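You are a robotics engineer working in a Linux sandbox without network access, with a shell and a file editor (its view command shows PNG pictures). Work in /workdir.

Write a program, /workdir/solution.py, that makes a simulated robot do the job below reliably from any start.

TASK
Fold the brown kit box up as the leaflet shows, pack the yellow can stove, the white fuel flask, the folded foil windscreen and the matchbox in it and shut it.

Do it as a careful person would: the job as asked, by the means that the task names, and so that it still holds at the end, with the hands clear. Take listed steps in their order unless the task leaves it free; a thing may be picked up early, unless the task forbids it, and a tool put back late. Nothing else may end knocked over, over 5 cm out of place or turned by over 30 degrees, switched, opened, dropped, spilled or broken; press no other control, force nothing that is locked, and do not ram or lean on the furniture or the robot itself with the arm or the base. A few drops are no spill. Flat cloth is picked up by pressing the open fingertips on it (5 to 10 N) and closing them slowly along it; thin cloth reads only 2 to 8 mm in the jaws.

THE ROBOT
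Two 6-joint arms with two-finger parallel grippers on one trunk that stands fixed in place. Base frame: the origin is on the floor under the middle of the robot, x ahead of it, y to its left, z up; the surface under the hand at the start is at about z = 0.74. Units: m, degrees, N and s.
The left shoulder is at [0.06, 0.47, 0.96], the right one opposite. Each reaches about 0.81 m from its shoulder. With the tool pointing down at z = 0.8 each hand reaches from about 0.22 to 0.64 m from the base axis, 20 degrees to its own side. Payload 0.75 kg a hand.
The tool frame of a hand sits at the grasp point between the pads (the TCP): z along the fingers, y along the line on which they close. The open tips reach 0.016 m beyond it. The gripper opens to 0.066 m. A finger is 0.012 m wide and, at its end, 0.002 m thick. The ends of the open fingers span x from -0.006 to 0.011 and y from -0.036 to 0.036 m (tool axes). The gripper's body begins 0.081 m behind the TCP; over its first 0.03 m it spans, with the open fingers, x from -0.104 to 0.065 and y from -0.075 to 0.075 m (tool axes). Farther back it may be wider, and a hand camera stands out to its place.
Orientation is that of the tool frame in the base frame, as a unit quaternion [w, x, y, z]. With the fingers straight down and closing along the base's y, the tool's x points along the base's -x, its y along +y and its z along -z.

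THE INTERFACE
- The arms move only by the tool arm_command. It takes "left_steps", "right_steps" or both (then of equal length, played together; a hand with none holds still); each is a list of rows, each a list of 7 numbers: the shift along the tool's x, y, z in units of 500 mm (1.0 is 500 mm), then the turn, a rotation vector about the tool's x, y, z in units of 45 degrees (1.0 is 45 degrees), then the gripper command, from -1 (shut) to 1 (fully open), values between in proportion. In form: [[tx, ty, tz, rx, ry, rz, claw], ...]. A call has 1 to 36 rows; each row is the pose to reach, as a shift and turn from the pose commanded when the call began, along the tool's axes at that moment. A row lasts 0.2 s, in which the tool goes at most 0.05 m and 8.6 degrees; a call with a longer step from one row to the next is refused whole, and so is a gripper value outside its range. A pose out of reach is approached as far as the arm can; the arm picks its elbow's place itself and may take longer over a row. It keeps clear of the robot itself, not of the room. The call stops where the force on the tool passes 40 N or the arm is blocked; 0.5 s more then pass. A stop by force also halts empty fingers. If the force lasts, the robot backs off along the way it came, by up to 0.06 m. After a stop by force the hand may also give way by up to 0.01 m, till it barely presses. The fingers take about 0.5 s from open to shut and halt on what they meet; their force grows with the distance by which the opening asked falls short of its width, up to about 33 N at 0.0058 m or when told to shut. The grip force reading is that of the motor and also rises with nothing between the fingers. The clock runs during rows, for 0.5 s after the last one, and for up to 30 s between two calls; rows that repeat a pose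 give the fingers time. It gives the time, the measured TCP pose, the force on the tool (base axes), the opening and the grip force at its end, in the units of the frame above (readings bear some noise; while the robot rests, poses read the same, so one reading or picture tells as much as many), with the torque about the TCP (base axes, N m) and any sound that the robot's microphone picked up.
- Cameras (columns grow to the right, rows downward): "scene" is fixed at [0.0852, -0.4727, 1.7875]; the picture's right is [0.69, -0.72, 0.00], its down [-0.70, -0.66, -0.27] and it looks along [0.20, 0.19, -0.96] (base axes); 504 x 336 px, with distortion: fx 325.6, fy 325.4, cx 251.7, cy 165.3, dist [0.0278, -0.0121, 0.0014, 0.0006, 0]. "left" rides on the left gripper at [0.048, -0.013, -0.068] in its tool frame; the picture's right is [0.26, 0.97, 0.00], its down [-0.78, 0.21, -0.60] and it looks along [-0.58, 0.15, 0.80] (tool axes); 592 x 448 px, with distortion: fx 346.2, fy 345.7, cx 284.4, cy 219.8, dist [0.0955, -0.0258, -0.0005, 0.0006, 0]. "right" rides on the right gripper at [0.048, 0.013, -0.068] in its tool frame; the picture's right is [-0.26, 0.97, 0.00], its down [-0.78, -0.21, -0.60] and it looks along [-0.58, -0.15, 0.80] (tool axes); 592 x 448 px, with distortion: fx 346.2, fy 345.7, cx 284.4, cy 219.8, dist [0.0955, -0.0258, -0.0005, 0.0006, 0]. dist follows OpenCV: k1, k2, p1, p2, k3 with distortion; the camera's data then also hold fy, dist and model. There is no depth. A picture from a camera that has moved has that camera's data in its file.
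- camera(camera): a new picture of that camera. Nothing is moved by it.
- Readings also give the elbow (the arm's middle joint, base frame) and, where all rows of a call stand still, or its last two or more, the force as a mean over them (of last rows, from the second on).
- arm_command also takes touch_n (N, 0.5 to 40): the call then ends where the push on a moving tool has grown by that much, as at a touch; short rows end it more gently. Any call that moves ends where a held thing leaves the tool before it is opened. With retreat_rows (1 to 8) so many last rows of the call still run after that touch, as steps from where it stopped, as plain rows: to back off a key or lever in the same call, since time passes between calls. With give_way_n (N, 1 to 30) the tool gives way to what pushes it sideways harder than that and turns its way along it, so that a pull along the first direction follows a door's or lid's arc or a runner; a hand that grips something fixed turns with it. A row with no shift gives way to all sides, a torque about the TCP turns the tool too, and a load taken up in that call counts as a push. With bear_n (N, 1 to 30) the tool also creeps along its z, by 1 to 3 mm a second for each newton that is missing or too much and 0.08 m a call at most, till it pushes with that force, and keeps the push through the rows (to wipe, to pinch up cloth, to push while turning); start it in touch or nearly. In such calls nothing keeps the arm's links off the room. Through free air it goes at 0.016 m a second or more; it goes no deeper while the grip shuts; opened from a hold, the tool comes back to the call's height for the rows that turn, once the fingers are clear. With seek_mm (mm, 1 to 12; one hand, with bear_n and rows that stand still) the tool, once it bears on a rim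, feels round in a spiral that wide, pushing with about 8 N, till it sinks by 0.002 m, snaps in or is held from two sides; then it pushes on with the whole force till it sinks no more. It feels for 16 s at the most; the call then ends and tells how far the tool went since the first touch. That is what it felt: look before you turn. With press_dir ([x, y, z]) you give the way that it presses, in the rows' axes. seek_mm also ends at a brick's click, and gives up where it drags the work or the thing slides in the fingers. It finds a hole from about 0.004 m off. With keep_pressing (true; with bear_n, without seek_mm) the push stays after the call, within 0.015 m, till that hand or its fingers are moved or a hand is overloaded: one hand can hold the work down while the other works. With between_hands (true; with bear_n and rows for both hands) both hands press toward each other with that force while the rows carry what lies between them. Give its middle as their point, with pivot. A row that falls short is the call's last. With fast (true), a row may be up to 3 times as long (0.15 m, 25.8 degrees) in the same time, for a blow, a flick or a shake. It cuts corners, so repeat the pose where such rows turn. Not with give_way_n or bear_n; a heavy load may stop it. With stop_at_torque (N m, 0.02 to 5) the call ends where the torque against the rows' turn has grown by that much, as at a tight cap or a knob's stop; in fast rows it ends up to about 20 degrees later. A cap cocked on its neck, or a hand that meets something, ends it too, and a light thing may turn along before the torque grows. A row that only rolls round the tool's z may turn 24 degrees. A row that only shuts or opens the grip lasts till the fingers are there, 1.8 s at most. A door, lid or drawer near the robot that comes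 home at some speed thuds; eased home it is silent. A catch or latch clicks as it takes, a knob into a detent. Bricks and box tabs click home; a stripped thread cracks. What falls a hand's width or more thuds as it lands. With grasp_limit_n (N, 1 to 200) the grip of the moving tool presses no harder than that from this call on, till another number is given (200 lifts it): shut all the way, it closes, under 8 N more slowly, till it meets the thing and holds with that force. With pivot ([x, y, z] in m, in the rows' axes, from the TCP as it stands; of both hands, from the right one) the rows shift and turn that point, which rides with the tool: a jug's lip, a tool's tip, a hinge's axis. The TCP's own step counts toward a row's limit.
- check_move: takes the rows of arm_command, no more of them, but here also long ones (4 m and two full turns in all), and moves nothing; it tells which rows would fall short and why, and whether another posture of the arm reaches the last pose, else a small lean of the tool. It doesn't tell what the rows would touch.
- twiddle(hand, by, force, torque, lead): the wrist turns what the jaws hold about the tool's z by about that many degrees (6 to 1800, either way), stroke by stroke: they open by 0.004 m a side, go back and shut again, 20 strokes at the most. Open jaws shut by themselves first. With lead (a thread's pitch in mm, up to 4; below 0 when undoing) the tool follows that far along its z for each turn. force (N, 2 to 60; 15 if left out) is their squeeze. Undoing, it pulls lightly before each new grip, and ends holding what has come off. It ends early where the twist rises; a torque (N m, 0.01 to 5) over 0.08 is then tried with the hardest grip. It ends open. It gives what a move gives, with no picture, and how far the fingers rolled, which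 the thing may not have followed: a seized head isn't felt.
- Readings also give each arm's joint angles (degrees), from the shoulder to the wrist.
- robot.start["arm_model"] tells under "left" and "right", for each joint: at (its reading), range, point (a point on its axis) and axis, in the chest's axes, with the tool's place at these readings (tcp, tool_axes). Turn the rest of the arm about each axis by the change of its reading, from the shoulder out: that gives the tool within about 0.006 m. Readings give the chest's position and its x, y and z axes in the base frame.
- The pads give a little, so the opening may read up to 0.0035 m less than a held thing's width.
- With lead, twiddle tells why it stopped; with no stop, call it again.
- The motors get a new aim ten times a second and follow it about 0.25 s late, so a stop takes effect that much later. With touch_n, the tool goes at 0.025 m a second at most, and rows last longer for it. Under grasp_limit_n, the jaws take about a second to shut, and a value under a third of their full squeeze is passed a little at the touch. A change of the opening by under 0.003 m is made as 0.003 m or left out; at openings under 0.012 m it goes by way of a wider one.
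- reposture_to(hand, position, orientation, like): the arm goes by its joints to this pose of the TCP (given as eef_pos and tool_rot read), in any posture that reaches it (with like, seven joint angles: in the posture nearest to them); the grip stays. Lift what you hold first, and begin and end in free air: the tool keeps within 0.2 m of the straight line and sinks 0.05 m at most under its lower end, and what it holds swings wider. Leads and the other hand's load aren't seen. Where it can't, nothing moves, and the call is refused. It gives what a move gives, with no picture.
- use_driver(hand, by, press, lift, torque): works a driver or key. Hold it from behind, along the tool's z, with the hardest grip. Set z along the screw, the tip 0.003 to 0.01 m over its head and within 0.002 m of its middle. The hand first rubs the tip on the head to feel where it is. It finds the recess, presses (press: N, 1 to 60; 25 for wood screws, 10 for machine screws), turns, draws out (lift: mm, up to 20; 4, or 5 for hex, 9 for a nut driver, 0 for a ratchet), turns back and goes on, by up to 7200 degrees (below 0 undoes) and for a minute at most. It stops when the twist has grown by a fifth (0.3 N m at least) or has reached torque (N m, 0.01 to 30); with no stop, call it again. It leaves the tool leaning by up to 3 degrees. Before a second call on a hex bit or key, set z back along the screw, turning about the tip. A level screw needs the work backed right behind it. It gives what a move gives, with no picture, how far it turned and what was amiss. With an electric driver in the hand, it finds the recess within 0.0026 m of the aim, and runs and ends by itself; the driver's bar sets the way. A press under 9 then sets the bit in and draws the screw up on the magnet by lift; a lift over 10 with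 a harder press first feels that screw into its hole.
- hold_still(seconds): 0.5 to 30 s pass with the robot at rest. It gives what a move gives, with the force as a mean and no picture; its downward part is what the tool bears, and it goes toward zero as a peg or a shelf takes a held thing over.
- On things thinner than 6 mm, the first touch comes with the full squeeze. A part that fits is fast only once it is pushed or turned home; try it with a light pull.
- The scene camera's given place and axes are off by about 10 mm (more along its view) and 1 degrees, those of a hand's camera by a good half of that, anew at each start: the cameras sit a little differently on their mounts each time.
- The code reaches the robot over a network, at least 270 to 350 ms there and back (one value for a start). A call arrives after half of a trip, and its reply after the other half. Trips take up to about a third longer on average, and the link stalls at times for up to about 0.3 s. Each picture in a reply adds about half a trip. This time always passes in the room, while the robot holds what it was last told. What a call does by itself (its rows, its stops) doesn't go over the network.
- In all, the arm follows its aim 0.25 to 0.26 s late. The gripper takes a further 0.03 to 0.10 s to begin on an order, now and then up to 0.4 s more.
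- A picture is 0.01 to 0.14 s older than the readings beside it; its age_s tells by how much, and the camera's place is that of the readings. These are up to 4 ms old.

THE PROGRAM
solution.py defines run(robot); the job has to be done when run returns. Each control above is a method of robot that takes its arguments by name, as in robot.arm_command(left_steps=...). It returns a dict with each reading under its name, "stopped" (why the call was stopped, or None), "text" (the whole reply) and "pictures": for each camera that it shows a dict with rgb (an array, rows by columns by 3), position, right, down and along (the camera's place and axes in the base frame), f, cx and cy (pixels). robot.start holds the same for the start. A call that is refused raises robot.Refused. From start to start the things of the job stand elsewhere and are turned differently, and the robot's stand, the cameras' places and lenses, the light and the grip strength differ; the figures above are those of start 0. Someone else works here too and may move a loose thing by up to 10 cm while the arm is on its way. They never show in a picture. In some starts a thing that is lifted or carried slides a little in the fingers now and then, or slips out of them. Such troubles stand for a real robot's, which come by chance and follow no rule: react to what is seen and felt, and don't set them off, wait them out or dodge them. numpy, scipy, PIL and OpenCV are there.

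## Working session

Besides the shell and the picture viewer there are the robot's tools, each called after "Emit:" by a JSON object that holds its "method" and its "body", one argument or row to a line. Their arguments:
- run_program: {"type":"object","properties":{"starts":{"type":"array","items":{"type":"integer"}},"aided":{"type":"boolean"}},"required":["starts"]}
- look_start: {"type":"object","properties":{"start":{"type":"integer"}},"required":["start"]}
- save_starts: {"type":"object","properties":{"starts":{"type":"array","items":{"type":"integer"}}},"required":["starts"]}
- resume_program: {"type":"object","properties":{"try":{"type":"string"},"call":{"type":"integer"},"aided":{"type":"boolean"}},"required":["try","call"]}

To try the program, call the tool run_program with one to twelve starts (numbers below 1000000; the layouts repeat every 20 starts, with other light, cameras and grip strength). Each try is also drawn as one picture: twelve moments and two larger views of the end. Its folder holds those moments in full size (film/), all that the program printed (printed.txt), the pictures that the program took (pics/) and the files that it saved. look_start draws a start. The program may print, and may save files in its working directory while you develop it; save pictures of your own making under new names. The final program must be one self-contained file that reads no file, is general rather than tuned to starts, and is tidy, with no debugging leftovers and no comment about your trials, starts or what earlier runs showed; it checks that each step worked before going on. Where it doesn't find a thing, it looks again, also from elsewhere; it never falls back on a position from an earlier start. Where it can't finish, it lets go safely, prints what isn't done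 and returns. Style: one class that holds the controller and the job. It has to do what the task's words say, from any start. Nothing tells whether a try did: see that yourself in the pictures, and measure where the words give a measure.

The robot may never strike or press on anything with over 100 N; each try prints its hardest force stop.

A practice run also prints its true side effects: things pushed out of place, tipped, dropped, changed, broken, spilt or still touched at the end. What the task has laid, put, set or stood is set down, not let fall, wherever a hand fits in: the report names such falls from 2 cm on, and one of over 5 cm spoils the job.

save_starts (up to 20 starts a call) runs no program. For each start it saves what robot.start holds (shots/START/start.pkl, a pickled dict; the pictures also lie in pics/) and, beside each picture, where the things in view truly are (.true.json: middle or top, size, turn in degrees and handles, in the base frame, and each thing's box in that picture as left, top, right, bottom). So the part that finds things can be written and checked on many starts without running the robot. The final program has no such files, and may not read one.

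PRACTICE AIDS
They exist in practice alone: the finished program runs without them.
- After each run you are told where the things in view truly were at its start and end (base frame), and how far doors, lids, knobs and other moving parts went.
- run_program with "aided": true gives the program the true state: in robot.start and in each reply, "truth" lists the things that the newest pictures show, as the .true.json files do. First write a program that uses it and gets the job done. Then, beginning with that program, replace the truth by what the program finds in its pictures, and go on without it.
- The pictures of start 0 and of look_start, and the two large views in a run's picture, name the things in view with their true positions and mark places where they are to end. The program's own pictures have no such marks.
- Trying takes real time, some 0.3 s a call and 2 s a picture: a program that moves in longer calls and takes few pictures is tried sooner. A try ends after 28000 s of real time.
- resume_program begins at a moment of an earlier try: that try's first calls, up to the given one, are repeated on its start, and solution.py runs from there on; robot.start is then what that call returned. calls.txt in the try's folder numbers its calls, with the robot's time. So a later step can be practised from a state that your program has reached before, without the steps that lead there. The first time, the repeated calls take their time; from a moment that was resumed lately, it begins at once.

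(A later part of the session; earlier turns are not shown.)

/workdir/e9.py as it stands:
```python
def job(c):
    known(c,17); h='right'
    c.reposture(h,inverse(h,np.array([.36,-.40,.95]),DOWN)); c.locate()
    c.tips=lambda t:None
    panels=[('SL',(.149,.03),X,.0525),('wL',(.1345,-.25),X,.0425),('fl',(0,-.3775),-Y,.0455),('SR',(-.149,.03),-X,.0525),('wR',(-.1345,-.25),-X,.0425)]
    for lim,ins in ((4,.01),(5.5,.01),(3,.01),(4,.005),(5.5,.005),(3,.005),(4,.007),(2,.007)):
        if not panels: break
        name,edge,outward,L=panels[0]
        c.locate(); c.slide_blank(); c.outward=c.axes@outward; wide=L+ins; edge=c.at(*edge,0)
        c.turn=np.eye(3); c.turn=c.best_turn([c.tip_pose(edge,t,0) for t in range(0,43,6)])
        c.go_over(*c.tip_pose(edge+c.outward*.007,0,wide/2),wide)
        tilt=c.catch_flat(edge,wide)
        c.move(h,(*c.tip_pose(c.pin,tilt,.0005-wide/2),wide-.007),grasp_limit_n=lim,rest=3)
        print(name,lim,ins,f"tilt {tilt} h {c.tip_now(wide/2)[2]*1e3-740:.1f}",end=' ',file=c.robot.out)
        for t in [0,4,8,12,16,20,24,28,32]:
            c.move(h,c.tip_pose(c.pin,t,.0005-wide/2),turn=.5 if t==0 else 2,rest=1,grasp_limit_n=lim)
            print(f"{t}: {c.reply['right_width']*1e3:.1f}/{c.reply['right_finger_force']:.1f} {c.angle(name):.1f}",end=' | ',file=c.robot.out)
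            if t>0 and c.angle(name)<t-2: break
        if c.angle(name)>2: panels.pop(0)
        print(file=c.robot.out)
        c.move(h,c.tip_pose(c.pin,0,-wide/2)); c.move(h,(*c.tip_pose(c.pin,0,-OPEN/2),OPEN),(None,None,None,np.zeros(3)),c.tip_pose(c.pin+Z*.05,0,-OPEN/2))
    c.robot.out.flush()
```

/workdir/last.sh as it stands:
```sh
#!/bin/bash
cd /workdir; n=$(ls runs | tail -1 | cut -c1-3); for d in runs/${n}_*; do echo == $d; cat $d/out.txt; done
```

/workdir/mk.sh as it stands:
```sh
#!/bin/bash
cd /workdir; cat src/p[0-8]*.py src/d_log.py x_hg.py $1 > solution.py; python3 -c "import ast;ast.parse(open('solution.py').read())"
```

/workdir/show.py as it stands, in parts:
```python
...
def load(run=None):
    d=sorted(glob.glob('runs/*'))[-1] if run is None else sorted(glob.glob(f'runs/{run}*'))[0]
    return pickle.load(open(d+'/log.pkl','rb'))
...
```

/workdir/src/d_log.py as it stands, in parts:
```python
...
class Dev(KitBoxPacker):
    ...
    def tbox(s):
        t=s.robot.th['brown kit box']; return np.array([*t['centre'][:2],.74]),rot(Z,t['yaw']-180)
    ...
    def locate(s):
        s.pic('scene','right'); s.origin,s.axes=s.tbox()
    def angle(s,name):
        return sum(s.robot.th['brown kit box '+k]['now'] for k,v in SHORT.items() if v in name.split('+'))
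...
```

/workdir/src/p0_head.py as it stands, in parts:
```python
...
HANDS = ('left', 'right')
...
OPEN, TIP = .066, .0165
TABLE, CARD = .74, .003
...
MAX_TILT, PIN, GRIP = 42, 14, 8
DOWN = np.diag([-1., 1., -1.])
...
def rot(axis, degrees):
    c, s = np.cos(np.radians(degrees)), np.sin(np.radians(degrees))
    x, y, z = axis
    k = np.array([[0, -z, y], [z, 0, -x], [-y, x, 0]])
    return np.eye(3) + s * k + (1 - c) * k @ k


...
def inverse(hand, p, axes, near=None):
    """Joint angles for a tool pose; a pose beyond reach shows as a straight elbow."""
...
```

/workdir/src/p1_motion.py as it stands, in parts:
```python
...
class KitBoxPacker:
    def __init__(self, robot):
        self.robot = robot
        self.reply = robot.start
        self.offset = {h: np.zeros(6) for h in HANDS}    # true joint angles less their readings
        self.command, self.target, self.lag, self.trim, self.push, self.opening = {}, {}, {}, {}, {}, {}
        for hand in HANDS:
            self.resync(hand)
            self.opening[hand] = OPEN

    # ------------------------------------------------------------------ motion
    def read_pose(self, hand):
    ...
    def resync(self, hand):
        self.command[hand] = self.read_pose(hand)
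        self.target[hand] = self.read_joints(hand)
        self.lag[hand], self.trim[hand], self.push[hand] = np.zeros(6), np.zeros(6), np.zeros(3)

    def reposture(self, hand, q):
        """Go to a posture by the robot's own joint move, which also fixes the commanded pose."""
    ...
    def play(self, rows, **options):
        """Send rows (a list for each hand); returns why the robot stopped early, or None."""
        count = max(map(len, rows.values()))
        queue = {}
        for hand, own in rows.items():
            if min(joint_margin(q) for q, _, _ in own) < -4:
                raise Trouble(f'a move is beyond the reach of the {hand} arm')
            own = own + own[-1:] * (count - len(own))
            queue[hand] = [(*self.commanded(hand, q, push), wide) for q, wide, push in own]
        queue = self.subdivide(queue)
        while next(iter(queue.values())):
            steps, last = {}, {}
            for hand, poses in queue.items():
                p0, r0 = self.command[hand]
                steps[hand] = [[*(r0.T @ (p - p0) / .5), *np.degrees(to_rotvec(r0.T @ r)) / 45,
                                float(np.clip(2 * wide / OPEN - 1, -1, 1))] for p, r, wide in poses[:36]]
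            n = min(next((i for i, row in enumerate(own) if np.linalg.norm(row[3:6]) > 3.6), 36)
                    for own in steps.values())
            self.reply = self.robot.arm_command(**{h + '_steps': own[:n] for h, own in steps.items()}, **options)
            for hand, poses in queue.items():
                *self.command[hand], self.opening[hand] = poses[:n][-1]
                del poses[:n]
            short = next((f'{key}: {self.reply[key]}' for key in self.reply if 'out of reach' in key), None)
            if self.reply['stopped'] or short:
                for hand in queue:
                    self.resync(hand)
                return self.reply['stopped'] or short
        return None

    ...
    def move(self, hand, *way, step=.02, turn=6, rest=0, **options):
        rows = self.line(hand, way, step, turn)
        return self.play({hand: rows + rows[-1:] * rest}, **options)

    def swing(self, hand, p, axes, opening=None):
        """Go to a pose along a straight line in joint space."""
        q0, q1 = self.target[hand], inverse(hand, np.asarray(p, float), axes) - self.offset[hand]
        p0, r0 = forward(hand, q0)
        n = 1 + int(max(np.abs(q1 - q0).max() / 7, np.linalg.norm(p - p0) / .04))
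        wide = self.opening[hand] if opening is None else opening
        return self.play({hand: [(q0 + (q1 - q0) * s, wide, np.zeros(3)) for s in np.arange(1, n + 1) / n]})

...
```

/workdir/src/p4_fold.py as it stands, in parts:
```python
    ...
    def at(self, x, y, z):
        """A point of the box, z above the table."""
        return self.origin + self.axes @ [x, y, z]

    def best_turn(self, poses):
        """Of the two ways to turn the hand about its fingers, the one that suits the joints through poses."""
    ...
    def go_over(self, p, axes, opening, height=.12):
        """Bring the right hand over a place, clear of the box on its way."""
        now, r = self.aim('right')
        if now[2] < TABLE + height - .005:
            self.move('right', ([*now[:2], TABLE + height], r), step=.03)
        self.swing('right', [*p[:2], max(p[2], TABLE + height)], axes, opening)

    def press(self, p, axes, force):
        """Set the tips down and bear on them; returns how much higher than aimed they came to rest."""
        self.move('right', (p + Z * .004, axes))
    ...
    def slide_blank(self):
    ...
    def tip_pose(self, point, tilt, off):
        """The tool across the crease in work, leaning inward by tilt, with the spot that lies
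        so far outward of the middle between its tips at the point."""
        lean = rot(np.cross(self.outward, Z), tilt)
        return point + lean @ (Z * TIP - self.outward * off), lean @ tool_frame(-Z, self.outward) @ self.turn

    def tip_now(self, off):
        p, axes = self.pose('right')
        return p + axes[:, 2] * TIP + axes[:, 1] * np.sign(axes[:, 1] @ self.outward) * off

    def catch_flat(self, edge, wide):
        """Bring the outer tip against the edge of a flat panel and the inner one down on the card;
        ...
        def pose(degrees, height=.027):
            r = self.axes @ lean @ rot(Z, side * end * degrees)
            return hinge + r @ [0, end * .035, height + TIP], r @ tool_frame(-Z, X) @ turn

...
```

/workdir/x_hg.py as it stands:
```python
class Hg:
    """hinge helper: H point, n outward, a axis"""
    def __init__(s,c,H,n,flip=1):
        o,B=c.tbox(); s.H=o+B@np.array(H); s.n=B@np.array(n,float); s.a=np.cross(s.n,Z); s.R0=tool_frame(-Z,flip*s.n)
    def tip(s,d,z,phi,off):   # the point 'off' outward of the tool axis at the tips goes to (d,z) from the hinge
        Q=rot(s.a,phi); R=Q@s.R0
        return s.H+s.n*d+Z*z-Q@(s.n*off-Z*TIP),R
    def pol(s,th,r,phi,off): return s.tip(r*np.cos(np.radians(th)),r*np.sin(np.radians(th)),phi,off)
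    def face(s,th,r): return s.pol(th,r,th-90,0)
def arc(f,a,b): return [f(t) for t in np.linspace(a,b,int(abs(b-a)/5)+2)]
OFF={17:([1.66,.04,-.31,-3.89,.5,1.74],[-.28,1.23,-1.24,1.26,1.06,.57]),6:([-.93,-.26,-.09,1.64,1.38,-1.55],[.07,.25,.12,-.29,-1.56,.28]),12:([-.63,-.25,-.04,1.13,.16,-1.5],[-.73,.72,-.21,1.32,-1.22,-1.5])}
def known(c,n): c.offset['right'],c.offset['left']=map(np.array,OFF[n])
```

Emit:
{"method": "run_program", "body": {
  "starts": [17],
  "aided": true
}}

```text
start 17: the program ran to its end; ended at 419 s after 244 calls; force stops 0; side effects: none; picture: runs/024_start17/film.png
truly, at the start (base frame, m): brown kit box middle [0.409, -0.329, 0.741], turned -179.0 degrees; yellow can stove middle [0.402, -0.044, 0.772], turned 110.0 degrees; brown kit box inside top [0.409, -0.331, 0.743], turned -179.0 degrees; white fuel flask middle [0.473, 0.025, 0.761], turned 110.0 degrees; folded foil windscreen middle [0.553, 0.054, 0.758], turned 110.0 degrees; matchbox middle [0.373, 0.036, 0.757], turned -160.0 degrees; brown kit box front wall middle [0.407, -0.206, 0.741], turned to -0.0 degrees (shut 90.0, open 0.0); brown kit box wall top middle [0.406, -0.176, 0.741], turned to -0.0 degrees (shut 90.0, open 0.0); brown kit box right side middle [0.286, -0.331, 0.741], turned to 0.0 degrees (shut 90.0, open 0.0); brown kit box inner wall middle [0.405, -0.146, 0.741], turned to -0.0 degrees (shut 90.0, open 0.0); brown kit box right front ear middle [0.284, -0.209, 0.741], turned to -0.0 degrees (shut 90.0, open 0.0); brown kit box left side middle [0.532, -0.326, 0.741], turned to 0.0 degrees (shut 90.0, open 0.0); brown kit box left front ear middle [0.53, -0.204, 0.741], turned to -0.0 degrees (shut 90.0, open 0.0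); brown kit box back wall middle [0.412, -0.452, 0.741], turned to -0.0 degrees (shut 90.0, open 0.0); brown kit box right back ear middle [0.289, -0.454, 0.741], turned to 0.0 degrees (shut 90.0, open 0.0); brown kit box left back ear middle [0.535, -0.449, 0.741], turned to 0.0 degrees (shut 90.0, open 0.0)
truly, at the end (base frame, m): brown kit box middle [0.418, -0.392, 0.742], turned -177.0 degrees; yellow can stove middle [0.402, -0.044, 0.772], turned 110.0 degrees; brown kit box inside top [0.418, -0.394, 0.743], turned -177.0 degrees; white fuel flask middle [0.473, 0.025, 0.761], turned 110.0 degrees; folded foil windscreen middle [0.553, 0.054, 0.758], turned 110.0 degrees; matchbox middle [0.373, 0.036, 0.757], turned -160.0 degrees; brown kit box lid flap middle [0.434, -0.746, 0.742], turned to -0.0 degrees (shut 90.0, open 0.0); brown kit box lid middle [0.429, -0.633, 0.742], turned to 0.0 degrees (shut 90.0, open 0.0); brown kit box right lid wing middle [0.316, -0.642, 0.742], turned to 0.0 degrees (shut 90.0, open 0.0); brown kit box left lid wing middle [0.542, -0.632, 0.743], turned to 5.1 degrees (shut 90.0, open 0.0); brown kit box back wall middle [0.424, -0.515, 0.742], turned to -0.0 degrees (shut 90.0, open 0.0); green camp t-shirt middle [0.661, -0.71, 0.775], its own corners (two of the hem, then the upper outer ends) [[0.742, -0.715, 0.742], [0.666, -0.733, 0.741], [0.645, -0.612, 0.741], [0.722, -0.783, 0.743]], the middle of its top edge [0.575, -0.656, 0.742], 17% lying open; brown kit box right back ear middle [0.301, -0.52, 0.742], turned to 0.0 degrees (shut 90.0, open 0.0); brown kit box left back ear middle [0.547, -0.509, 0.742], turned to 0.2 degrees (shut 90.0, open 0.0); kit goods board middle [0.468, 0.023, 0.75], turned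 110.0 degrees; brown kit box right side middle [0.295, -0.398, 0.742], turned to 0.0 degrees (shut 90.0, open 0.0)
truly, parts that move: brown kit box front wall turns from 90 (shut) to 0 (open) degrees: -0 at the start, -0 to -0 on the way, 0 at the end; brown kit box wall top turns from 90 (shut) to 0 (open) degrees: -0 at the start, -0 to -0 on the way, -0 at the end; brown kit box right side turns from 90 (shut) to 0 (open) degrees: 0 at the start, 0 to 0 on the way, 0 at the end; brown kit box inner wall turns from 90 (shut) to 0 (open) degrees: -0 at the start, -0 to -0 on the way, 0 at the end; brown kit box right front ear turns from 90 (shut) to 0 (open) degrees: -0 at the start, -0 to -0 on the way, 0 at the end; brown kit box left side turns from 90 (shut) to 0 (open) degrees: 0 at the start, -0.1 to 16.4 on the way, 1.1 at the end; brown kit box left front ear turns from 90 (shut) to 0 (open) degrees: -0 at the start, -0 to 0.2 on the way, 0.2 at the end; brown kit box back wall turns from 90 (shut) to 0 (open) degrees: -0 at the start, -0 to -0 on the way, -0 at the end
```

```bash
cd /workdir; ./last.sh | grep -v slid
```

```text
== runs/024_start17
SL 4 0.01 tilt -2.5 h 1.5 0: 62.3/3.9 3.2 | 4: 62.1/3.6 7.8 | 8: 54.1/0.1 0.0 | 
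SL 5.5 0.01 tilt -2.5 h 1.1 0: 62.3/6.7 2.8 | 4: 62.1/6.3 7.4 | 8: 61.9/4.9 12.5 | 12: 61.6/4.6 16.4 | 16: 55.7/0.1 1.0 | 
SL 3 0.01 tilt -2.5 h 1.3 0: 62.3/3.6 3.6 | 4: 62.1/3.1 8.5 | 8: 61.9/2.3 11.9 | 12: 55.9/0.1 2.1 | 
wL 4 0.005 tilt -3.0 h 0.9 0: 47.1/3.6 3.3 | 4: 46.9/3.5 7.3 | 8: 40.3/0.0 0.2 | 
wL 5.5 0.005 tilt -3.0 h 0.6 0: 45.8/7.1 3.1 | 4: 45.5/6.5 7.4 | 8: 45.5/5.9 11.2 | 12: 45.3/5.6 15.3 | 16: 45.3/5.0 19.6 | 20: 45.1/4.8 23.4 | 24: 40.3/0.1 6.1 | 
fl 3 0.005 tilt -3.5 h 0.2 0: 49.0/3.4 3.5 | 4: 49.0/3.0 7.8 | 8: 49.0/2.5 11.6 | 12: 44.2/0.0 0.0 | 
fl 4 0.007 tilt -3.0 h 0.5 0: 52.2/3.7 3.6 | 4: 52.0/2.9 8.0 | 8: 43.9/0.0 0.0 | 
fl 2 0.007 tilt -3.0 h 0.6 0: 52.2/4.5 3.3 | 4: 52.0/3.2 8.0 | 8: 43.7/0.1 0.0 | 
```

```bash
cd /workdir; python3 - <<'E'
import pickle
for n in (6,12,17):
    s=pickle.load(open(f'shots/{n}/start.pkl','rb')); print(n,s['right_eef_pos'])
E
cat >> x_hg.py <<'E'
def auto(c):
    import itertools
    p=np.array(c.robot.start['right_eef_pos']); n=min(POS,key=lambda k:np.linalg.norm(p-POS[k])); known(c,n)
E
python3 - <<'E'
import pickle
P={n:pickle.load(open(f'/workdir/shots/{n}/start.pkl','rb'))['right_eef_pos'] for n in (6,12,17)}
open('/workdir/x_hg.py','a').write(f'POS={P}\n')
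s=open('/workdir/e9.py').read()
s=s.replace('known(c,17)','auto(c)').replace("((4,.01),(5.5,.01),(3,.01),(4,.005),(5.5,.005),(3,.005),(4,.007),(2,.007))","((8,.01),(12,.01),(8,.005),(12,.005),(16,.007),(10,.007))")
open('/workdir/e9.py','w').write(s)
E
./mk.sh e9.py
```

```text
6 [0.3341, -0.1132, 1.0238]
12 [0.4149, -0.2472, 1.0274]
17 [0.3967, -0.2802, 1.0192]
```

Emit:
{"method": "run_program", "body": {
  "starts": [6,12],
  "aided": true
}}

```text
start 6: the program ran to its end; ended at 325 s after 191 calls; force stops 0; side effects: none; picture: runs/025_start6/film.png
truly, at the start (base frame, m): brown kit box middle [0.315, -0.181, 0.741], turned -174.0 degrees; yellow can stove middle [0.43, 0.078, 0.772], turned 160.0 degrees; brown kit box inside top [0.315, -0.183, 0.743], turned -174.0 degrees; white fuel flask middle [0.424, 0.177, 0.761], turned 160.0 degrees; folded foil windscreen middle [0.453, 0.256, 0.758], turned 160.0 degrees; matchbox middle [0.35, 0.108, 0.757], turned -110.0 degrees; kit goods board middle [0.422, 0.172, 0.75], turned 160.0 degrees; brown kit box front wall middle [0.302, -0.059, 0.741], turned to -0.0 degrees (shut 90.0, open 0.0); brown kit box wall top middle [0.298, -0.029, 0.741], turned to -0.0 degrees (shut 90.0, open 0.0); brown kit box left side middle [0.438, -0.168, 0.741], turned to 0.0 degrees (shut 90.0, open 0.0); brown kit box left front ear middle [0.424, -0.046, 0.741], turned to -0.0 degrees (shut 90.0, open 0.0); brown kit box inner wall middle [0.295, 0.0, 0.741], turned to -0.0 degrees (shut 90.0, open 0.0); brown kit box right side middle [0.193, -0.195, 0.741], turned to 0.0 degrees (shut 90.0, open 0.0); brown kit box right front ear middle [0.179, -0.073, 0.741], turned to -0.0 degrees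 (shut 90.0, open 0.0); brown kit box back wall middle [0.329, -0.304, 0.741], turned to -0.0 degrees (shut 90.0, open 0.0); brown kit box left back ear middle [0.451, -0.29, 0.741], turned to 0.0 degrees (shut 90.0, open 0.0)
truly, at the end (base frame, m): brown kit box middle [0.432, -0.388, 0.742], turned -179.0 degrees; yellow can stove middle [0.43, 0.078, 0.772], turned 160.0 degrees; brown kit box inside top [0.432, -0.39, 0.743], turned -179.0 degrees; white fuel flask middle [0.424, 0.177, 0.761], turned 160.0 degrees; folded foil windscreen middle [0.453, 0.256, 0.758], turned 160.0 degrees; matchbox middle [0.35, 0.108, 0.757], turned -110.0 degrees; brown kit box right lid wing middle [0.325, -0.635, 0.746], turned to 11.8 degrees (shut 90.0, open 0.0); brown kit box right back ear middle [0.312, -0.513, 0.747], turned to 0.0 degrees (shut 90.0, open 0.0); brown kit box lid middle [0.438, -0.629, 0.741], turned to -0.0 degrees (shut 90.0, open 0.0); brown kit box back wall middle [0.435, -0.511, 0.741], turned to -0.0 degrees (shut 90.0, open 0.0); brown kit box left lid wing middle [0.55, -0.63, 0.744], turned to 5.8 degrees (shut 90.0, open 0.0); brown kit box right side middle [0.309, -0.391, 0.747], turned to 11.9 degrees (shut 90.0, open 0.0); brown kit box left back ear middle [0.557, -0.508, 0.745], turned to 1.0 degrees (shut 90.0, open 0.0); kit goods board middle [0.422, 0.172, 0.75], turned 160.0 degrees; brown kit box left side middle [0.555, -0.385, 0.745], turned to 7.5 degrees (shut 90.0, open 0.0); green camp t-shirt middle [0.661, -0.56, 0.775], its own corners (two of the hem, then the upper outer ends) [[0.742, -0.565, 0.742], [0.666, -0.583, 0.741], [0.645, -0.462, 0.741], [0.722, -0.633, 0.743]], the middle of its top edge [0.581, -0.504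, 0.741], 17% lying open
truly, parts that move: brown kit box front wall turns from 90 (shut) to 0 (open) degrees: -0 at the start, -0 to -0 on the way, 0 at the end; brown kit box wall top turns from 90 (shut) to 0 (open) degrees: -0 at the start, -0 to -0 on the way, 0 at the end; brown kit box left side turns from 90 (shut) to 0 (open) degrees: 0 at the start, 0 to 29.8 on the way, 7.5 at the end; brown kit box left front ear turns from 90 (shut) to 0 (open) degrees: -0 at the start, -0 to 0.2 on the way, 0.1 at the end; brown kit box inner wall turns from 90 (shut) to 0 (open) degrees: -0 at the start, -0 to -0 on the way, 0 at the end; brown kit box right side turns from 90 (shut) to 0 (open) degrees: 0 at the start, 0 to 38.4 on the way, 11.9 at the end; brown kit box right front ear turns from 90 (shut) to 0 (open) degrees: -0 at the start, -0 to -0 on the way, 0 at the end; brown kit box back wall turns from 90 (shut) to 0 (open) degrees: -0 at the start, -0 to 0.1 on the way, -0 at the end

start 12: the program ran to its end; ended at 560 s after 330 calls; force stops 0; side effects: none; picture: runs/025_start12/film.png
truly, at the start (base frame, m): brown kit box middle [0.474, -0.259, 0.741], turned 157.0 degrees; yellow can stove middle [0.599, 0.075, 0.772], turned -105.0 degrees; brown kit box inside top [0.473, -0.261, 0.743], turned 157.0 degrees; white fuel flask middle [0.501, 0.06, 0.761], turned -105.0 degrees; folded foil windscreen middle [0.419, 0.083, 0.758], turned -105.0 degrees; matchbox middle [0.576, -0.007, 0.757], turned -15.0 degrees; brown kit box right side middle [0.36, -0.212, 0.741], turned to 0.0 degrees (shut 90.0, open 0.0); brown kit box back wall middle [0.426, -0.373, 0.741], turned to -0.0 degrees (shut 90.0, open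 0.0); brown kit box right back ear middle [0.313, -0.325, 0.741], turned to 0.0 degrees (shut 90.0, open 0.0); brown kit box front wall middle [0.521, -0.146, 0.741], turned to -0.0 degrees (shut 90.0, open 0.0); brown kit box right front ear middle [0.408, -0.099, 0.741], turned to -0.0 degrees (shut 90.0, open 0.0); kit goods board middle [0.506, 0.059, 0.75], turned -105.0 degrees; brown kit box wall top middle [0.533, -0.118, 0.741], turned to -0.0 degrees (shut 90.0, open 0.0); brown kit box left side middle [0.587, -0.307, 0.741], turned to 0.0 degrees (shut 90.0, open 0.0); brown kit box inner wall middle [0.544, -0.091, 0.741], turned to -0.0 degrees (shut 90.0, open 0.0); brown kit box left back ear middle [0.539, -0.42, 0.741], turned to 0.0 degrees (shut 90.0, open 0.0)
truly, at the end (base frame, m): brown kit box middle [0.427, -0.386, 0.742], turned 171.0 degrees; yellow can stove middle [0.599, 0.075, 0.772], turned -105.0 degrees; brown kit box inside top [0.426, -0.387, 0.743], turned 171.0 degrees; white fuel flask middle [0.501, 0.06, 0.761], turned -105.0 degrees; folded foil windscreen middle [0.419, 0.083, 0.758], turned -105.0 degrees; matchbox middle [0.576, -0.007, 0.757], turned -15.0 degrees; brown kit box left side middle [0.548, -0.406, 0.743], turned to 3.9 degrees (shut 90.0, open 0.0); brown kit box left front ear middle [0.568, -0.285, 0.744], turned to 0.8 degrees (shut 90.0, open 0.0); brown kit box left back ear middle [0.528, -0.526, 0.743], turned to 0.3 degrees (shut 90.0, open 0.0); brown kit box front wall middle [0.447, -0.264, 0.742], turned to 0.0 degrees (shut 90.0, open 0.0); brown kit box wall top middle [0.452, -0.234, 0.742], turned to 0.0 degrees (shut 90.0, open 0.0); brown kit box back wall middle [0.407, -0.507, 0.741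], turned to -0.0 degrees (shut 90.0, open 0.0); brown kit box inner wall middle [0.456, -0.205, 0.742], turned to 0.0 degrees (shut 90.0, open 0.0); box leaflet middle [0.767, -0.417, 0.873], turned -100.0 degrees; brown kit box right side middle [0.305, -0.366, 0.742], turned to 0.0 degrees (shut 90.0, open 0.0); brown kit box right front ear middle [0.325, -0.245, 0.742], turned to -0.0 degrees (shut 90.0, open 0.0)
truly, parts that move: brown kit box right side turns from 90 (shut) to 0 (open) degrees: 0 at the start, 0 to 0 on the way, 0 at the end; brown kit box back wall turns from 90 (shut) to 0 (open) degrees: -0 at the start, -0 to -0 on the way, -0 at the end; brown kit box right back ear turns from 90 (shut) to 0 (open) degrees: 0 at the start, 0 to 0 on the way, 0 at the end; brown kit box front wall turns from 90 (shut) to 0 (open) degrees: -0 at the start, -0 to -0 on the way, 0 at the end; brown kit box right front ear turns from 90 (shut) to 0 (open) degrees: -0 at the start, -0 to -0 on the way, -0 at the end; brown kit box wall top turns from 90 (shut) to 0 (open) degrees: -0 at the start, -0 to -0 on the way, 0 at the end; brown kit box left side turns from 90 (shut) to 0 (open) degrees: 0 at the start, -0.1 to 20.4 on the way, 3.9 at the end; brown kit box inner wall turns from 90 (shut) to 0 (open) degrees: -0 at the start, -0 to -0 on the way, 0 at the end
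```

```bash
cd /workdir; ./last.sh | grep -v slid
```

```text
== runs/025_start12
SL 8 0.01 tilt -2.5 h 1.6 0: 62.4/6.6 2.4 | 4: 62.1/6.2 7.3 | 8: 61.8/7.0 12.0 | 12: 54.6/0.0 0.1 | 
SL 12 0.01 tilt -2.5 h 1.7 0: 61.8/12.2 2.5 | 4: 61.8/12.0 7.2 | 8: 56.4/0.1 0.0 | 
SL 8 0.005 tilt -2.5 h 1.8 0: 56.1/7.8 2.8 | 4: 55.8/6.9 6.7 | 8: 55.8/7.4 11.1 | 12: 51.6/0.0 0.0 | 
SL 12 0.005 tilt -3.0 h 1.4 0: 55.2/12.3 2.8 | 4: 55.2/12.2 7.5 | 8: 49.8/0.2 0.0 | 
SL 16 0.007 tilt -2.5 h 1.7 0: 55.5/7.0 2.4 | 4: 55.5/7.0 6.7 | 8: 55.2/6.3 10.5 | 12: 51.9/0.1 0.0 | 
SL 10 0.007 tilt -2.5 h 1.5 0: 58.8/7.8 3.0 | 4: 58.5/9.8 7.7 | 8: 58.5/9.7 12.1 | 12: 58.2/8.6 16.1 | 16: 57.9/8.4 20.4 | 20: 53.4/0.0 4.3 | 
== runs/025_start6
SL 8 0.01 tilt -2.5 h 2.0 0: 61.8/6.8 2.4 | 4: 61.8/6.8 7.4 | 8: 61.4/6.1 11.9 | 12: 60.8/6.3 15.8 | 16: 60.2/6.3 20.5 | 20: 59.8/6.4 25.1 | 24: 59.5/6.6 29.8 | 28: 54.1/0.0 10.4 | 
wL 12 0.01 tilt -2.5 h 2.2 0: 52.2/10.2 3.3 | 4: 51.8/12.0 8.0 | 8: 51.8/11.2 12.8 | 12: 51.5/10.8 17.1 | 16: 49.3/7.7 20.4 | 20: 49.0/6.8 24.6 | 24: 44.8/0.1 7.0 | 
fl 8 0.005 tilt -3.0 h 1.8 0: 50.2/6.7 3.3 | 4: 49.9/6.9 7.5 | 8: 49.9/6.7 11.9 | 12: 49.6/7.2 16.6 | 16: 49.3/6.2 20.5 | 20: 49.0/6.2 25.0 | 24: 45.1/0.1 7.0 | 
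SR 12 0.005 tilt -2.0 h 0.5 0: 51.8/1.2 0.1 | 4: 51.2/0.0 0.1 | 
SR 16 0.007 tilt -3.0 h 0.1 0: 58.9/14.3 3.5 | 4: 58.6/14.2 8.0 | 8: 58.6/14.1 12.1 | 12: 58.2/12.9 16.5 | 16: 57.9/12.4 21.0 | 20: 57.6/11.0 25.3 | 24: 57.3/10.3 29.6 | 28: 57.0/9.3 34.0 | 32: 56.3/9.0 38.4 | 
wR 10 0.007 tilt -3.5 h 0.4 0: 47.0/12.0 3.6 | 4: 47.0/11.3 7.9 | 8: 46.7/10.9 12.1 | 12: 46.4/10.3 16.3 | 16: 46.4/10.2 20.7 | 20: 46.1/10.2 24.8 | 24: 45.8/8.6 28.7 | 28: 45.4/8.1 33.2 | 32: 45.4/7.7 37.2 | 
```

```bash
cd /workdir; cat > e9.py <<'E'
def job(c):
    global PIN
    auto(c); h='right'
    c.reposture(h,inverse(h,np.array([.36,-.40,.95]),DOWN)); c.locate()
    c.tips=lambda t:None
    panels=[('SL',(.149,.03),X,.0525),('wL',(.1345,-.25),X,.0425),('fl',(0,-.3775),-Y,.0455)]
    variants=[dict(sink=1.5,pin=26),dict(pin=26),dict(shift=.004),dict(shift=-.004),dict(twist=7),dict(twist=-7),dict(lean=10),dict(lean=-10),dict(flip=1)]
    while panels and variants:
        v=variants[0]; lim=10; ins=.008; PIN=v.get('pin',14)
        name,edge,outward,L=panels[0]
        c.locate(); c.slide_blank(); c.outward=c.axes@outward; wide=L+ins; edge=c.at(*edge,0)
        c.turn=np.eye(3); c.turn=c.best_turn([c.tip_pose(edge,t,0) for t in range(0,43,6)])
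        c.turn=c.turn@rot(Z,v.get('twist',0)+180*v.get('flip',0))@rot(Y,v.get('lean',0))
        c.go_over(*c.tip_pose(edge+c.outward*.007,0,wide/2),wide)
        tilt=c.catch_flat(edge,wide)
        c.move(h,(*c.tip_pose(c.pin,tilt,.0005-wide/2),wide-.006),grasp_limit_n=lim,rest=3)
        q=lambda:f"q{c.reply['right_wrist_torque']@np.cross(c.outward,Z):.1f} F{c.reply['right_contact_force'][2]:.0f} h{c.tip_now(wide/2)[2]*1e3-740:.1f} w{c.reply['right_width']*1e3:.1f}/{c.reply['right_finger_force']:.0f}"
        print(name,v,f"tilt {tilt}",q(),end=' ',file=c.robot.out)
        if 'sink' in v:
            c.move(h,c.tip_pose(c.pin,tilt-v['sink'],.0005-wide/2),turn=.5,rest=1); print('sunk',q(),end=' ',file=c.robot.out)
        for t in [0,4,8,12,16,20,24,28]:
            c.move(h,c.tip_pose(c.pin+c.outward*v.get('shift',0)*(1+t/8),t,.0005-wide/2),turn=.5 if t==0 else 2,rest=1,grasp_limit_n=lim)
            print(f"{c.reply['right_width']*1e3:.1f}/{c.reply['right_finger_force']:.0f} {c.angle(name):.1f}",end=' | ',file=c.robot.out)
            if t>0 and c.angle(name)<t-2: break
        if c.angle(name)>2.5: panels.pop(0)
        if c.angle(name)<25: variants.pop(0)
        print(file=c.robot.out)
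        c.move(h,c.tip_pose(c.pin,0,-wide/2)); c.move(h,(*c.tip_pose(c.pin,0,-OPEN/2),OPEN),(None,None,None,np.zeros(3)),c.tip_pose(c.pin+Z*.05,0,-OPEN/2))
    c.robot.out.flush()
E
./mk.sh e9.py
```

```text
(no output)
```

Emit:
{"method": "run_program", "body": {
  "starts": [12],
  "aided": true
}}

```text
start 12: the program ran to its end; ended at 818 s after 503 calls; force stops 1, the hardest at 44 N; side effects: none; picture: runs/026_start12/film.png
truly, at the start (base frame, m): brown kit box middle [0.474, -0.259, 0.741], turned 157.0 degrees; yellow can stove middle [0.599, 0.075, 0.772], turned -105.0 degrees; brown kit box inside top [0.473, -0.261, 0.743], turned 157.0 degrees; white fuel flask middle [0.501, 0.06, 0.761], turned -105.0 degrees; folded foil windscreen middle [0.419, 0.083, 0.758], turned -105.0 degrees; matchbox middle [0.576, -0.007, 0.757], turned -15.0 degrees; brown kit box right side middle [0.36, -0.212, 0.741], turned to 0.0 degrees (shut 90.0, open 0.0); brown kit box back wall middle [0.426, -0.373, 0.741], turned to -0.0 degrees (shut 90.0, open 0.0); brown kit box right back ear middle [0.313, -0.325, 0.741], turned to 0.0 degrees (shut 90.0, open 0.0); brown kit box front wall middle [0.521, -0.146, 0.741], turned to -0.0 degrees (shut 90.0, open 0.0); brown kit box right front ear middle [0.408, -0.099, 0.741], turned to -0.0 degrees (shut 90.0, open 0.0); kit goods board middle [0.506, 0.059, 0.75], turned -105.0 degrees; brown kit box wall top middle [0.533, -0.118, 0.741], turned to -0.0 degrees (shut 90.0, open 0.0); brown kit box left side middle [0.587, -0.307, 0.741], turned to 0.0 degrees (shut 90.0, open 0.0); brown kit box inner wall middle [0.544, -0.091, 0.741], turned to -0.0 degrees (shut 90.0,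 open 0.0); brown kit box left back ear middle [0.539, -0.42, 0.741], turned to 0.0 degrees (shut 90.0, open 0.0)
truly, at the end (base frame, m): brown kit box middle [0.413, -0.384, 0.742], turned 172.0 degrees; yellow can stove middle [0.599, 0.075, 0.772], turned -105.0 degrees; brown kit box inside top [0.412, -0.386, 0.743], turned 172.0 degrees; white fuel flask middle [0.501, 0.06, 0.761], turned -105.0 degrees; folded foil windscreen middle [0.419, 0.083, 0.758], turned -105.0 degrees; matchbox middle [0.576, -0.007, 0.757], turned -15.0 degrees; brown kit box left lid wing middle [0.492, -0.642, 0.742], turned to 0.2 degrees (shut 90.0, open 0.0); brown kit box left back ear middle [0.518, -0.522, 0.742], turned to 0.4 degrees (shut 90.0, open 0.0); brown kit box lid middle [0.381, -0.623, 0.741], turned to 0.0 degrees (shut 90.0, open 0.0); brown kit box lid flap middle [0.366, -0.736, 0.742], turned to 0.0 degrees (shut 90.0, open 0.0); brown kit box back wall middle [0.396, -0.506, 0.742], turned to -0.0 degrees (shut 90.0, open 0.0); brown kit box right lid wing middle [0.268, -0.612, 0.742], turned to 0.0 degrees (shut 90.0, open 0.0); green camp t-shirt middle [0.711, -0.76, 0.775], its own corners (two of the hem, then the upper outer ends) [[0.792, -0.765, 0.742], [0.716, -0.783, 0.741], [0.695, -0.662, 0.741], [0.772, -0.833, 0.743]], the middle of its top edge [0.619, -0.707, 0.742], 17% lying open; brown kit box left side middle [0.535, -0.4, 0.742], turned to 0.9 degrees (shut 90.0, open 0.0); brown kit box right back ear middle [0.274, -0.49, 0.742], turned to 0.0 degrees (shut 90.0, open 0.0); kit goods board middle [0.506, 0.059, 0.75], turned -105.0 degrees
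truly, parts that move: brown kit box right side turns from 90 (shut) to 0 (open) degrees: 0 at the start, 0 to 0.1 on the way, 0.1 at the end; brown kit box back wall turns from 90 (shut) to 0 (open) degrees: -0 at the start, -0 to -0 on the way, -0 at the end; brown kit box right back ear turns from 90 (shut) to 0 (open) degrees: 0 at the start, 0 to 0 on the way, 0 at the end; brown kit box front wall turns from 90 (shut) to 0 (open) degrees: -0 at the start, -0 to 0.1 on the way, 0.1 at the end; brown kit box right front ear turns from 90 (shut) to 0 (open) degrees: -0 at the start, -0 to 0.1 on the way, 0.1 at the end; brown kit box wall top turns from 90 (shut) to 0 (open) degrees: -0 at the start, -0 to -0 on the way, -0 at the end; brown kit box left side turns from 90 (shut) to 0 (open) degrees: 0 at the start, -0.1 to 16.4 on the way, 0.9 at the end; brown kit box inner wall turns from 90 (shut) to 0 (open) degrees: -0 at the start, -0 to -0 on the way, -0 at the end
```

```bash
cd /workdir; ./last.sh | grep -v slid
```

```text
== runs/026_start12
SL {'sink': 1.5, 'pin': 26} tilt -3.0 q-0.8 F23 h1.1 w59.7/9 sunk q0.8 F29 h0.6 w53.7/0 54.0/0 2.7 | 52.5/0 0.7 | 
SL {'pin': 26} tilt -3.0 q-0.9 F24 h0.7 w60.0/8 60.0/10 3.3 | 59.7/10 7.7 | 59.4/9 11.9 | 59.1/8 16.4 | 54.3/0 1.2 | 
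SL {'shift': 0.004} tilt 0.0 q-0.3 F6 h4.1 w54.6/1 53.1/0 0.0 | 54.9/1 0.6 | 
SL {'shift': -0.004} tilt 0.5 q-0.3 F5 h4.3 w56.1/0 56.1/0 0.1 | 55.8/0 0.6 | 
SL {'twist': 7} tilt 0.0 q-0.1 F6 h4.1 w54.3/2 54.0/2 0.0 | 53.1/0 0.6 | 
SL {'twist': -7} tilt 0.0 q0.1 F5 h4.1 w54.3/0 54.3/0 0.2 | 54.3/0 0.6 | 
SL {'lean': 10} tilt 1.0 q-0.2 F6 h5.1 w54.3/0 54.3/0 0.0 | 54.3/0 0.6 | 
SL {'lean': -10} tilt -2.0 q-0.1 F4 h3.7 w55.2/1 55.2/2 3.2 | 54.9/1 5.8 | 54.0/0 3.2 | 
wL {'flip': 1} tilt -3.5 q-0.1 F7 h2.4 w48.0/8 48.0/7 4.0 | 47.7/7 8.5 | 47.1/6 11.2 | 44.1/0 0.0 | 
```

```bash
cd /workdir; python3 - <<'E'
s=open('src/p1_motion.py').read()
s=s.replace("""                for hand in queue:
                    self.resync(hand)
""","""                for hand in queue:
                    self.resync(hand)
                    self.adrift.add(hand)
""")
s=s.replace("""        self.resync(hand)
        self.command[hand] = p, axes
""","""        self.resync(hand)
        self.command[hand] = p, axes
        self.adrift.discard(hand)
""")
s=s.replace("""        for hand in HANDS:
            self.resync(hand)
""","""        self.adrift = set(HANDS)                         # hands whose commanded pose is known only roughly
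        for hand in HANDS:
            self.resync(hand)
""")
open('src/p1_motion.py','w').write(s)
s=open('src/p4_fold.py').read()
s=s.replace("""        self.swing('right', [*p[:2], max(p[2], TABLE + height)], axes, opening)
""","""        self.swing('right', [*p[:2], max(p[2], TABLE + height)], axes, opening)
        if 'right' in self.adrift:
            self.reposture('right', self.target['right'])
""")
open('src/p4_fold.py','w').write(s)
E
cat > e9.py <<'E'
def job(c):
    global PIN
    auto(c); h='right'
    c.reposture(h,inverse(h,np.array([.36,-.40,.95]),DOWN)); c.locate()
    c.tips=lambda t:None
    far,near=('SL',(.149,.03),X,.0525),('SR',(-.149,.03),-X,.0525)
    up,dn=(10,13,16,20,25),(6,5,4,3,2,1)
    for (name,edge,outward,L),t,lims in ((far,2,up),(far,7,up),(far,2,dn),(far,7,dn),(near,7,up),(near,7,dn)):
        ins=.01; PIN=24 if name=='SL' else 14
        c.locate(); c.slide_blank(); c.outward=c.axes@outward; wide=L+ins; edge=c.at(*edge,0)
        c.turn=np.eye(3); c.turn=c.best_turn([c.tip_pose(edge,t,0) for t in range(0,43,6)])
        c.go_over(*c.tip_pose(edge+c.outward*.007,0,wide/2),wide)
        tilt=c.catch_flat(edge,wide)
        c.move(h,(*c.tip_pose(c.pin,tilt,.0005-wide/2),wide-.009),grasp_limit_n=8,rest=3)
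        q=lambda:f"q{c.reply['right_wrist_torque']@np.cross(c.outward,Z):.1f} F{c.reply['right_contact_force'][2]:.0f} h{c.tip_now(wide/2)[2]*1e3-740:.1f} w{c.reply['right_width']*1e3:.1f}/{c.reply['right_finger_force']:.0f}"
        print(name,t,f"tilt {tilt}",q(),end=' ',file=c.robot.out)
        c.move(h,c.tip_pose(c.pin,0,.0005-wide/2),turn=.5); c.move(h,c.tip_pose(c.pin,t,.0005-wide/2),turn=2,rest=1)
        print(q(),c.angle(name),end=' ',file=c.robot.out)
        for lim in lims:
            c.move(h,(None,),rest=5,grasp_limit_n=lim)
            print(f"{lim}: {c.reply['right_width']*1e3:.1f}/{c.reply['right_finger_force']:.1f} {c.angle(name):.1f}",end=' | ',file=c.robot.out)
            if c.angle(name)<2: break
        print(file=c.robot.out)
        c.move(h,c.tip_pose(c.pin,0,-wide/2)); c.move(h,(*c.tip_pose(c.pin,0,-OPEN/2),OPEN),(None,None,None,np.zeros(3)),c.tip_pose(c.pin+Z*.05,0,-OPEN/2))
    c.robot.out.flush()
E
./mk.sh e9.py
```

```text
(no output)
```

Emit:
{"method": "run_program", "body": {
  "starts": [12],
  "aided": true
}}

```text
start 12: the program ran to its end; ended at 614 s after 347 calls; force stops 0; side effects: none; picture: runs/027_start12/film.png
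truly, at the start (base frame, m): brown kit box middle [0.474, -0.259, 0.741], turned 157.0 degrees; yellow can stove middle [0.599, 0.075, 0.772], turned -105.0 degrees; brown kit box inside top [0.473, -0.261, 0.743], turned 157.0 degrees; white fuel flask middle [0.501, 0.06, 0.761], turned -105.0 degrees; folded foil windscreen middle [0.419, 0.083, 0.758], turned -105.0 degrees; matchbox middle [0.576, -0.007, 0.757], turned -15.0 degrees; brown kit box right side middle [0.36, -0.212, 0.741], turned to 0.0 degrees (shut 90.0, open 0.0); brown kit box back wall middle [0.426, -0.373, 0.741], turned to -0.0 degrees (shut 90.0, open 0.0); brown kit box right back ear middle [0.313, -0.325, 0.741], turned to 0.0 degrees (shut 90.0, open 0.0); brown kit box front wall middle [0.521, -0.146, 0.741], turned to -0.0 degrees (shut 90.0, open 0.0); brown kit box right front ear middle [0.408, -0.099, 0.741], turned to -0.0 degrees (shut 90.0, open 0.0); kit goods board middle [0.506, 0.059, 0.75], turned -105.0 degrees; brown kit box wall top middle [0.533, -0.118, 0.741], turned to -0.0 degrees (shut 90.0, open 0.0); brown kit box left side middle [0.587, -0.307, 0.741], turned to 0.0 degrees (shut 90.0, open 0.0); brown kit box inner wall middle [0.544, -0.091, 0.741], turned to -0.0 degrees (shut 90.0, open 0.0); brown kit box left back ear middle [0.539, -0.42, 0.741], turned to 0.0 degrees (shut 90.0, open 0.0)
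truly, at the end (base frame, m): brown kit box middle [0.421, -0.387, 0.742], turned 174.0 degrees; yellow can stove middle [0.599, 0.075, 0.772], turned -105.0 degrees; brown kit box inside top [0.421, -0.388, 0.743], turned 174.0 degrees; white fuel flask middle [0.501, 0.06, 0.761], turned -105.0 degrees; folded foil windscreen middle [0.419, 0.083, 0.758], turned -105.0 degrees; matchbox middle [0.576, -0.007, 0.757], turned -15.0 degrees; brown kit box right side middle [0.298, -0.374, 0.742], turned to 1.1 degrees (shut 90.0, open 0.0); brown kit box right front ear middle [0.311, -0.252, 0.742], turned to 0.0 degrees (shut 90.0, open 0.0); brown kit box right back ear middle [0.286, -0.496, 0.742], turned to 0.0 degrees (shut 90.0, open 0.0); brown kit box front wall middle [0.433, -0.264, 0.742], turned to 0.0 degrees (shut 90.0, open 0.0); brown kit box wall top middle [0.437, -0.234, 0.742], turned to -0.0 degrees (shut 90.0, open 0.0); brown kit box back wall middle [0.408, -0.509, 0.742], turned to -0.0 degrees (shut 90.0, open 0.0); brown kit box inner wall middle [0.44, -0.205, 0.742], turned to -0.0 degrees (shut 90.0, open 0.0); brown kit box left side middle [0.543, -0.399, 0.742], turned to 1.1 degrees (shut 90.0, open 0.0); brown kit box left front ear middle [0.556, -0.277, 0.742], turned to -0.0 degrees (shut 90.0, open 0.0); brown kit box right lid wing middle [0.283, -0.618, 0.742], turned to 0.0 degrees (shut 90.0, open 0.0)
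truly, parts that move: brown kit box right side turns from 90 (shut) to 0 (open) degrees: 0 at the start, 0 to 11.2 on the way, 1.1 at the end; brown kit box back wall turns from 90 (shut) to 0 (open) degrees: -0 at the start, -0 to 0.1 on the way, -0 at the end; brown kit box right back ear turns from 90 (shut) to 0 (open) degrees: 0 at the start, 0 to 0 on the way, 0 at the end; brown kit box front wall turns from 90 (shut) to 0 (open) degrees: -0 at the start, -0 to 0.2 on the way, 0 at the end; brown kit box right front ear turns from 90 (shut) to 0 (open) degrees: -0 at the start, -0 to -0 on the way, 0 at the end; brown kit box wall top turns from 90 (shut) to 0 (open) degrees: -0 at the start, -0 to -0 on the way, -0 at the end; brown kit box left side turns from 90 (shut) to 0 (open) degrees: 0 at the start, 0 to 11.9 on the way, 1.1 at the end; brown kit box inner wall turns from 90 (shut) to 0 (open) degrees: -0 at the start, -0 to -0 on the way, -0 at the end
```

```bash
cd /workdir; ./last.sh | grep -v slid
```

```text
== runs/027_start12
SL 2 tilt -2.5 q-0.4 F21 h1.5 w62.1/7 q-0.9 F21 h5.7 w61.8/7 5.0 10: 61.8/10.3 5.1 | 13: 61.8/13.1 5.1 | 16: 61.5/15.8 5.2 | 20: 55.8/5.3 3.7 | 25: 55.8/5.4 3.7 | 
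SL 7 tilt -2.5 q-0.8 F22 h1.4 w62.4/8 q-0.9 F20 h11.3 w61.8/7 11.9 10: 61.8/9.5 11.9 | 13: 61.8/12.8 11.9 | 16: 61.8/15.2 11.9 | 20: 56.1/6.2 9.7 | 25: 56.1/5.8 9.7 | 
SL 2 tilt -3.0 q-0.4 F20 h0.8 w62.4/7 q-0.9 F20 h5.8 w62.1/6 6.3 6: 62.1/6.5 6.3 | 5: 62.1/5.8 6.4 | 4: 62.1/5.2 6.5 | 3: 62.1/2.1 6.5 | 2: 62.1/2.7 6.5 | 1: 62.1/2.2 6.4 | 
SL 7 tilt -3.0 q-0.3 F18 h1.0 w62.7/7 q-0.8 F18 h11.0 w61.5/6 11.2 6: 61.5/7.6 11.3 | 5: 61.5/5.4 11.4 | 4: 61.5/5.3 11.3 | 3: 61.5/2.3 11.3 | 2: 61.5/2.8 11.3 | 1: 61.5/2.8 11.3 | 
SR 7 tilt -2.0 q-0.5 F17 h0.0 w61.2/7 q-0.9 F20 h10.0 w60.9/6 10.3 10: 60.9/9.7 10.3 | 13: 60.6/13.1 10.3 | 16: 60.6/15.6 10.3 | 20: 52.2/0.0 0.0 | 
SR 7 tilt -3.0 q-0.5 F23 h-0.3 w60.3/7 q-0.9 F21 h10.5 w59.7/7 10.9 6: 59.7/7.8 10.9 | 5: 59.7/5.3 11.2 | 4: 59.7/5.9 11.2 | 3: 59.7/2.7 11.2 | 2: 59.7/2.7 11.2 | 1: 59.7/2.9 11.2 | 
```

```bash
cd /workdir; python3 - <<'E'
s=open('e9.py').read()
s=s.replace("((far,2,up),(far,7,up),(far,2,dn),(far,7,dn),(near,7,up),(near,7,dn))","((far,6,up),)")
a=s.index("        for lim in lims"); b=s.index("        print(file=c.robot.out)")
s=s[:a]+"""        for t in np.arange(6.5,25,.5):
            c.move(h,c.tip_pose(c.pin,t,.0005-wide/2),rest=1)
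            p,r=c.pose(h); o,B=c.tbox(); u=B.T@(c.tip_now(c.reply['right_width']/2)-o); a=np.radians(c.angle(name)); d=u[[0,2]]-[.0965,.0015]
            print(f"\\n{t} {np.degrees(np.arcsin(r[:,2]@c.outward)):.1f} th{c.angle(name):.1f} up{(d@[-np.sin(a),np.cos(a)])*1e3:.2f} y{u[1]*1e3:.1f} tw{np.degrees(r[:,1]@B[:,1]):.1f} ln{np.degrees(r[:,2]@B[:,1]):.1f}",q(),c.reply['right_contact_force'][0],end='',file=c.robot.out)
            if c.angle(name)<5: break
"""+s[b:]
open('e9.py','w').write(s)
E
./mk.sh e9.py
```

```text
(no output)
```

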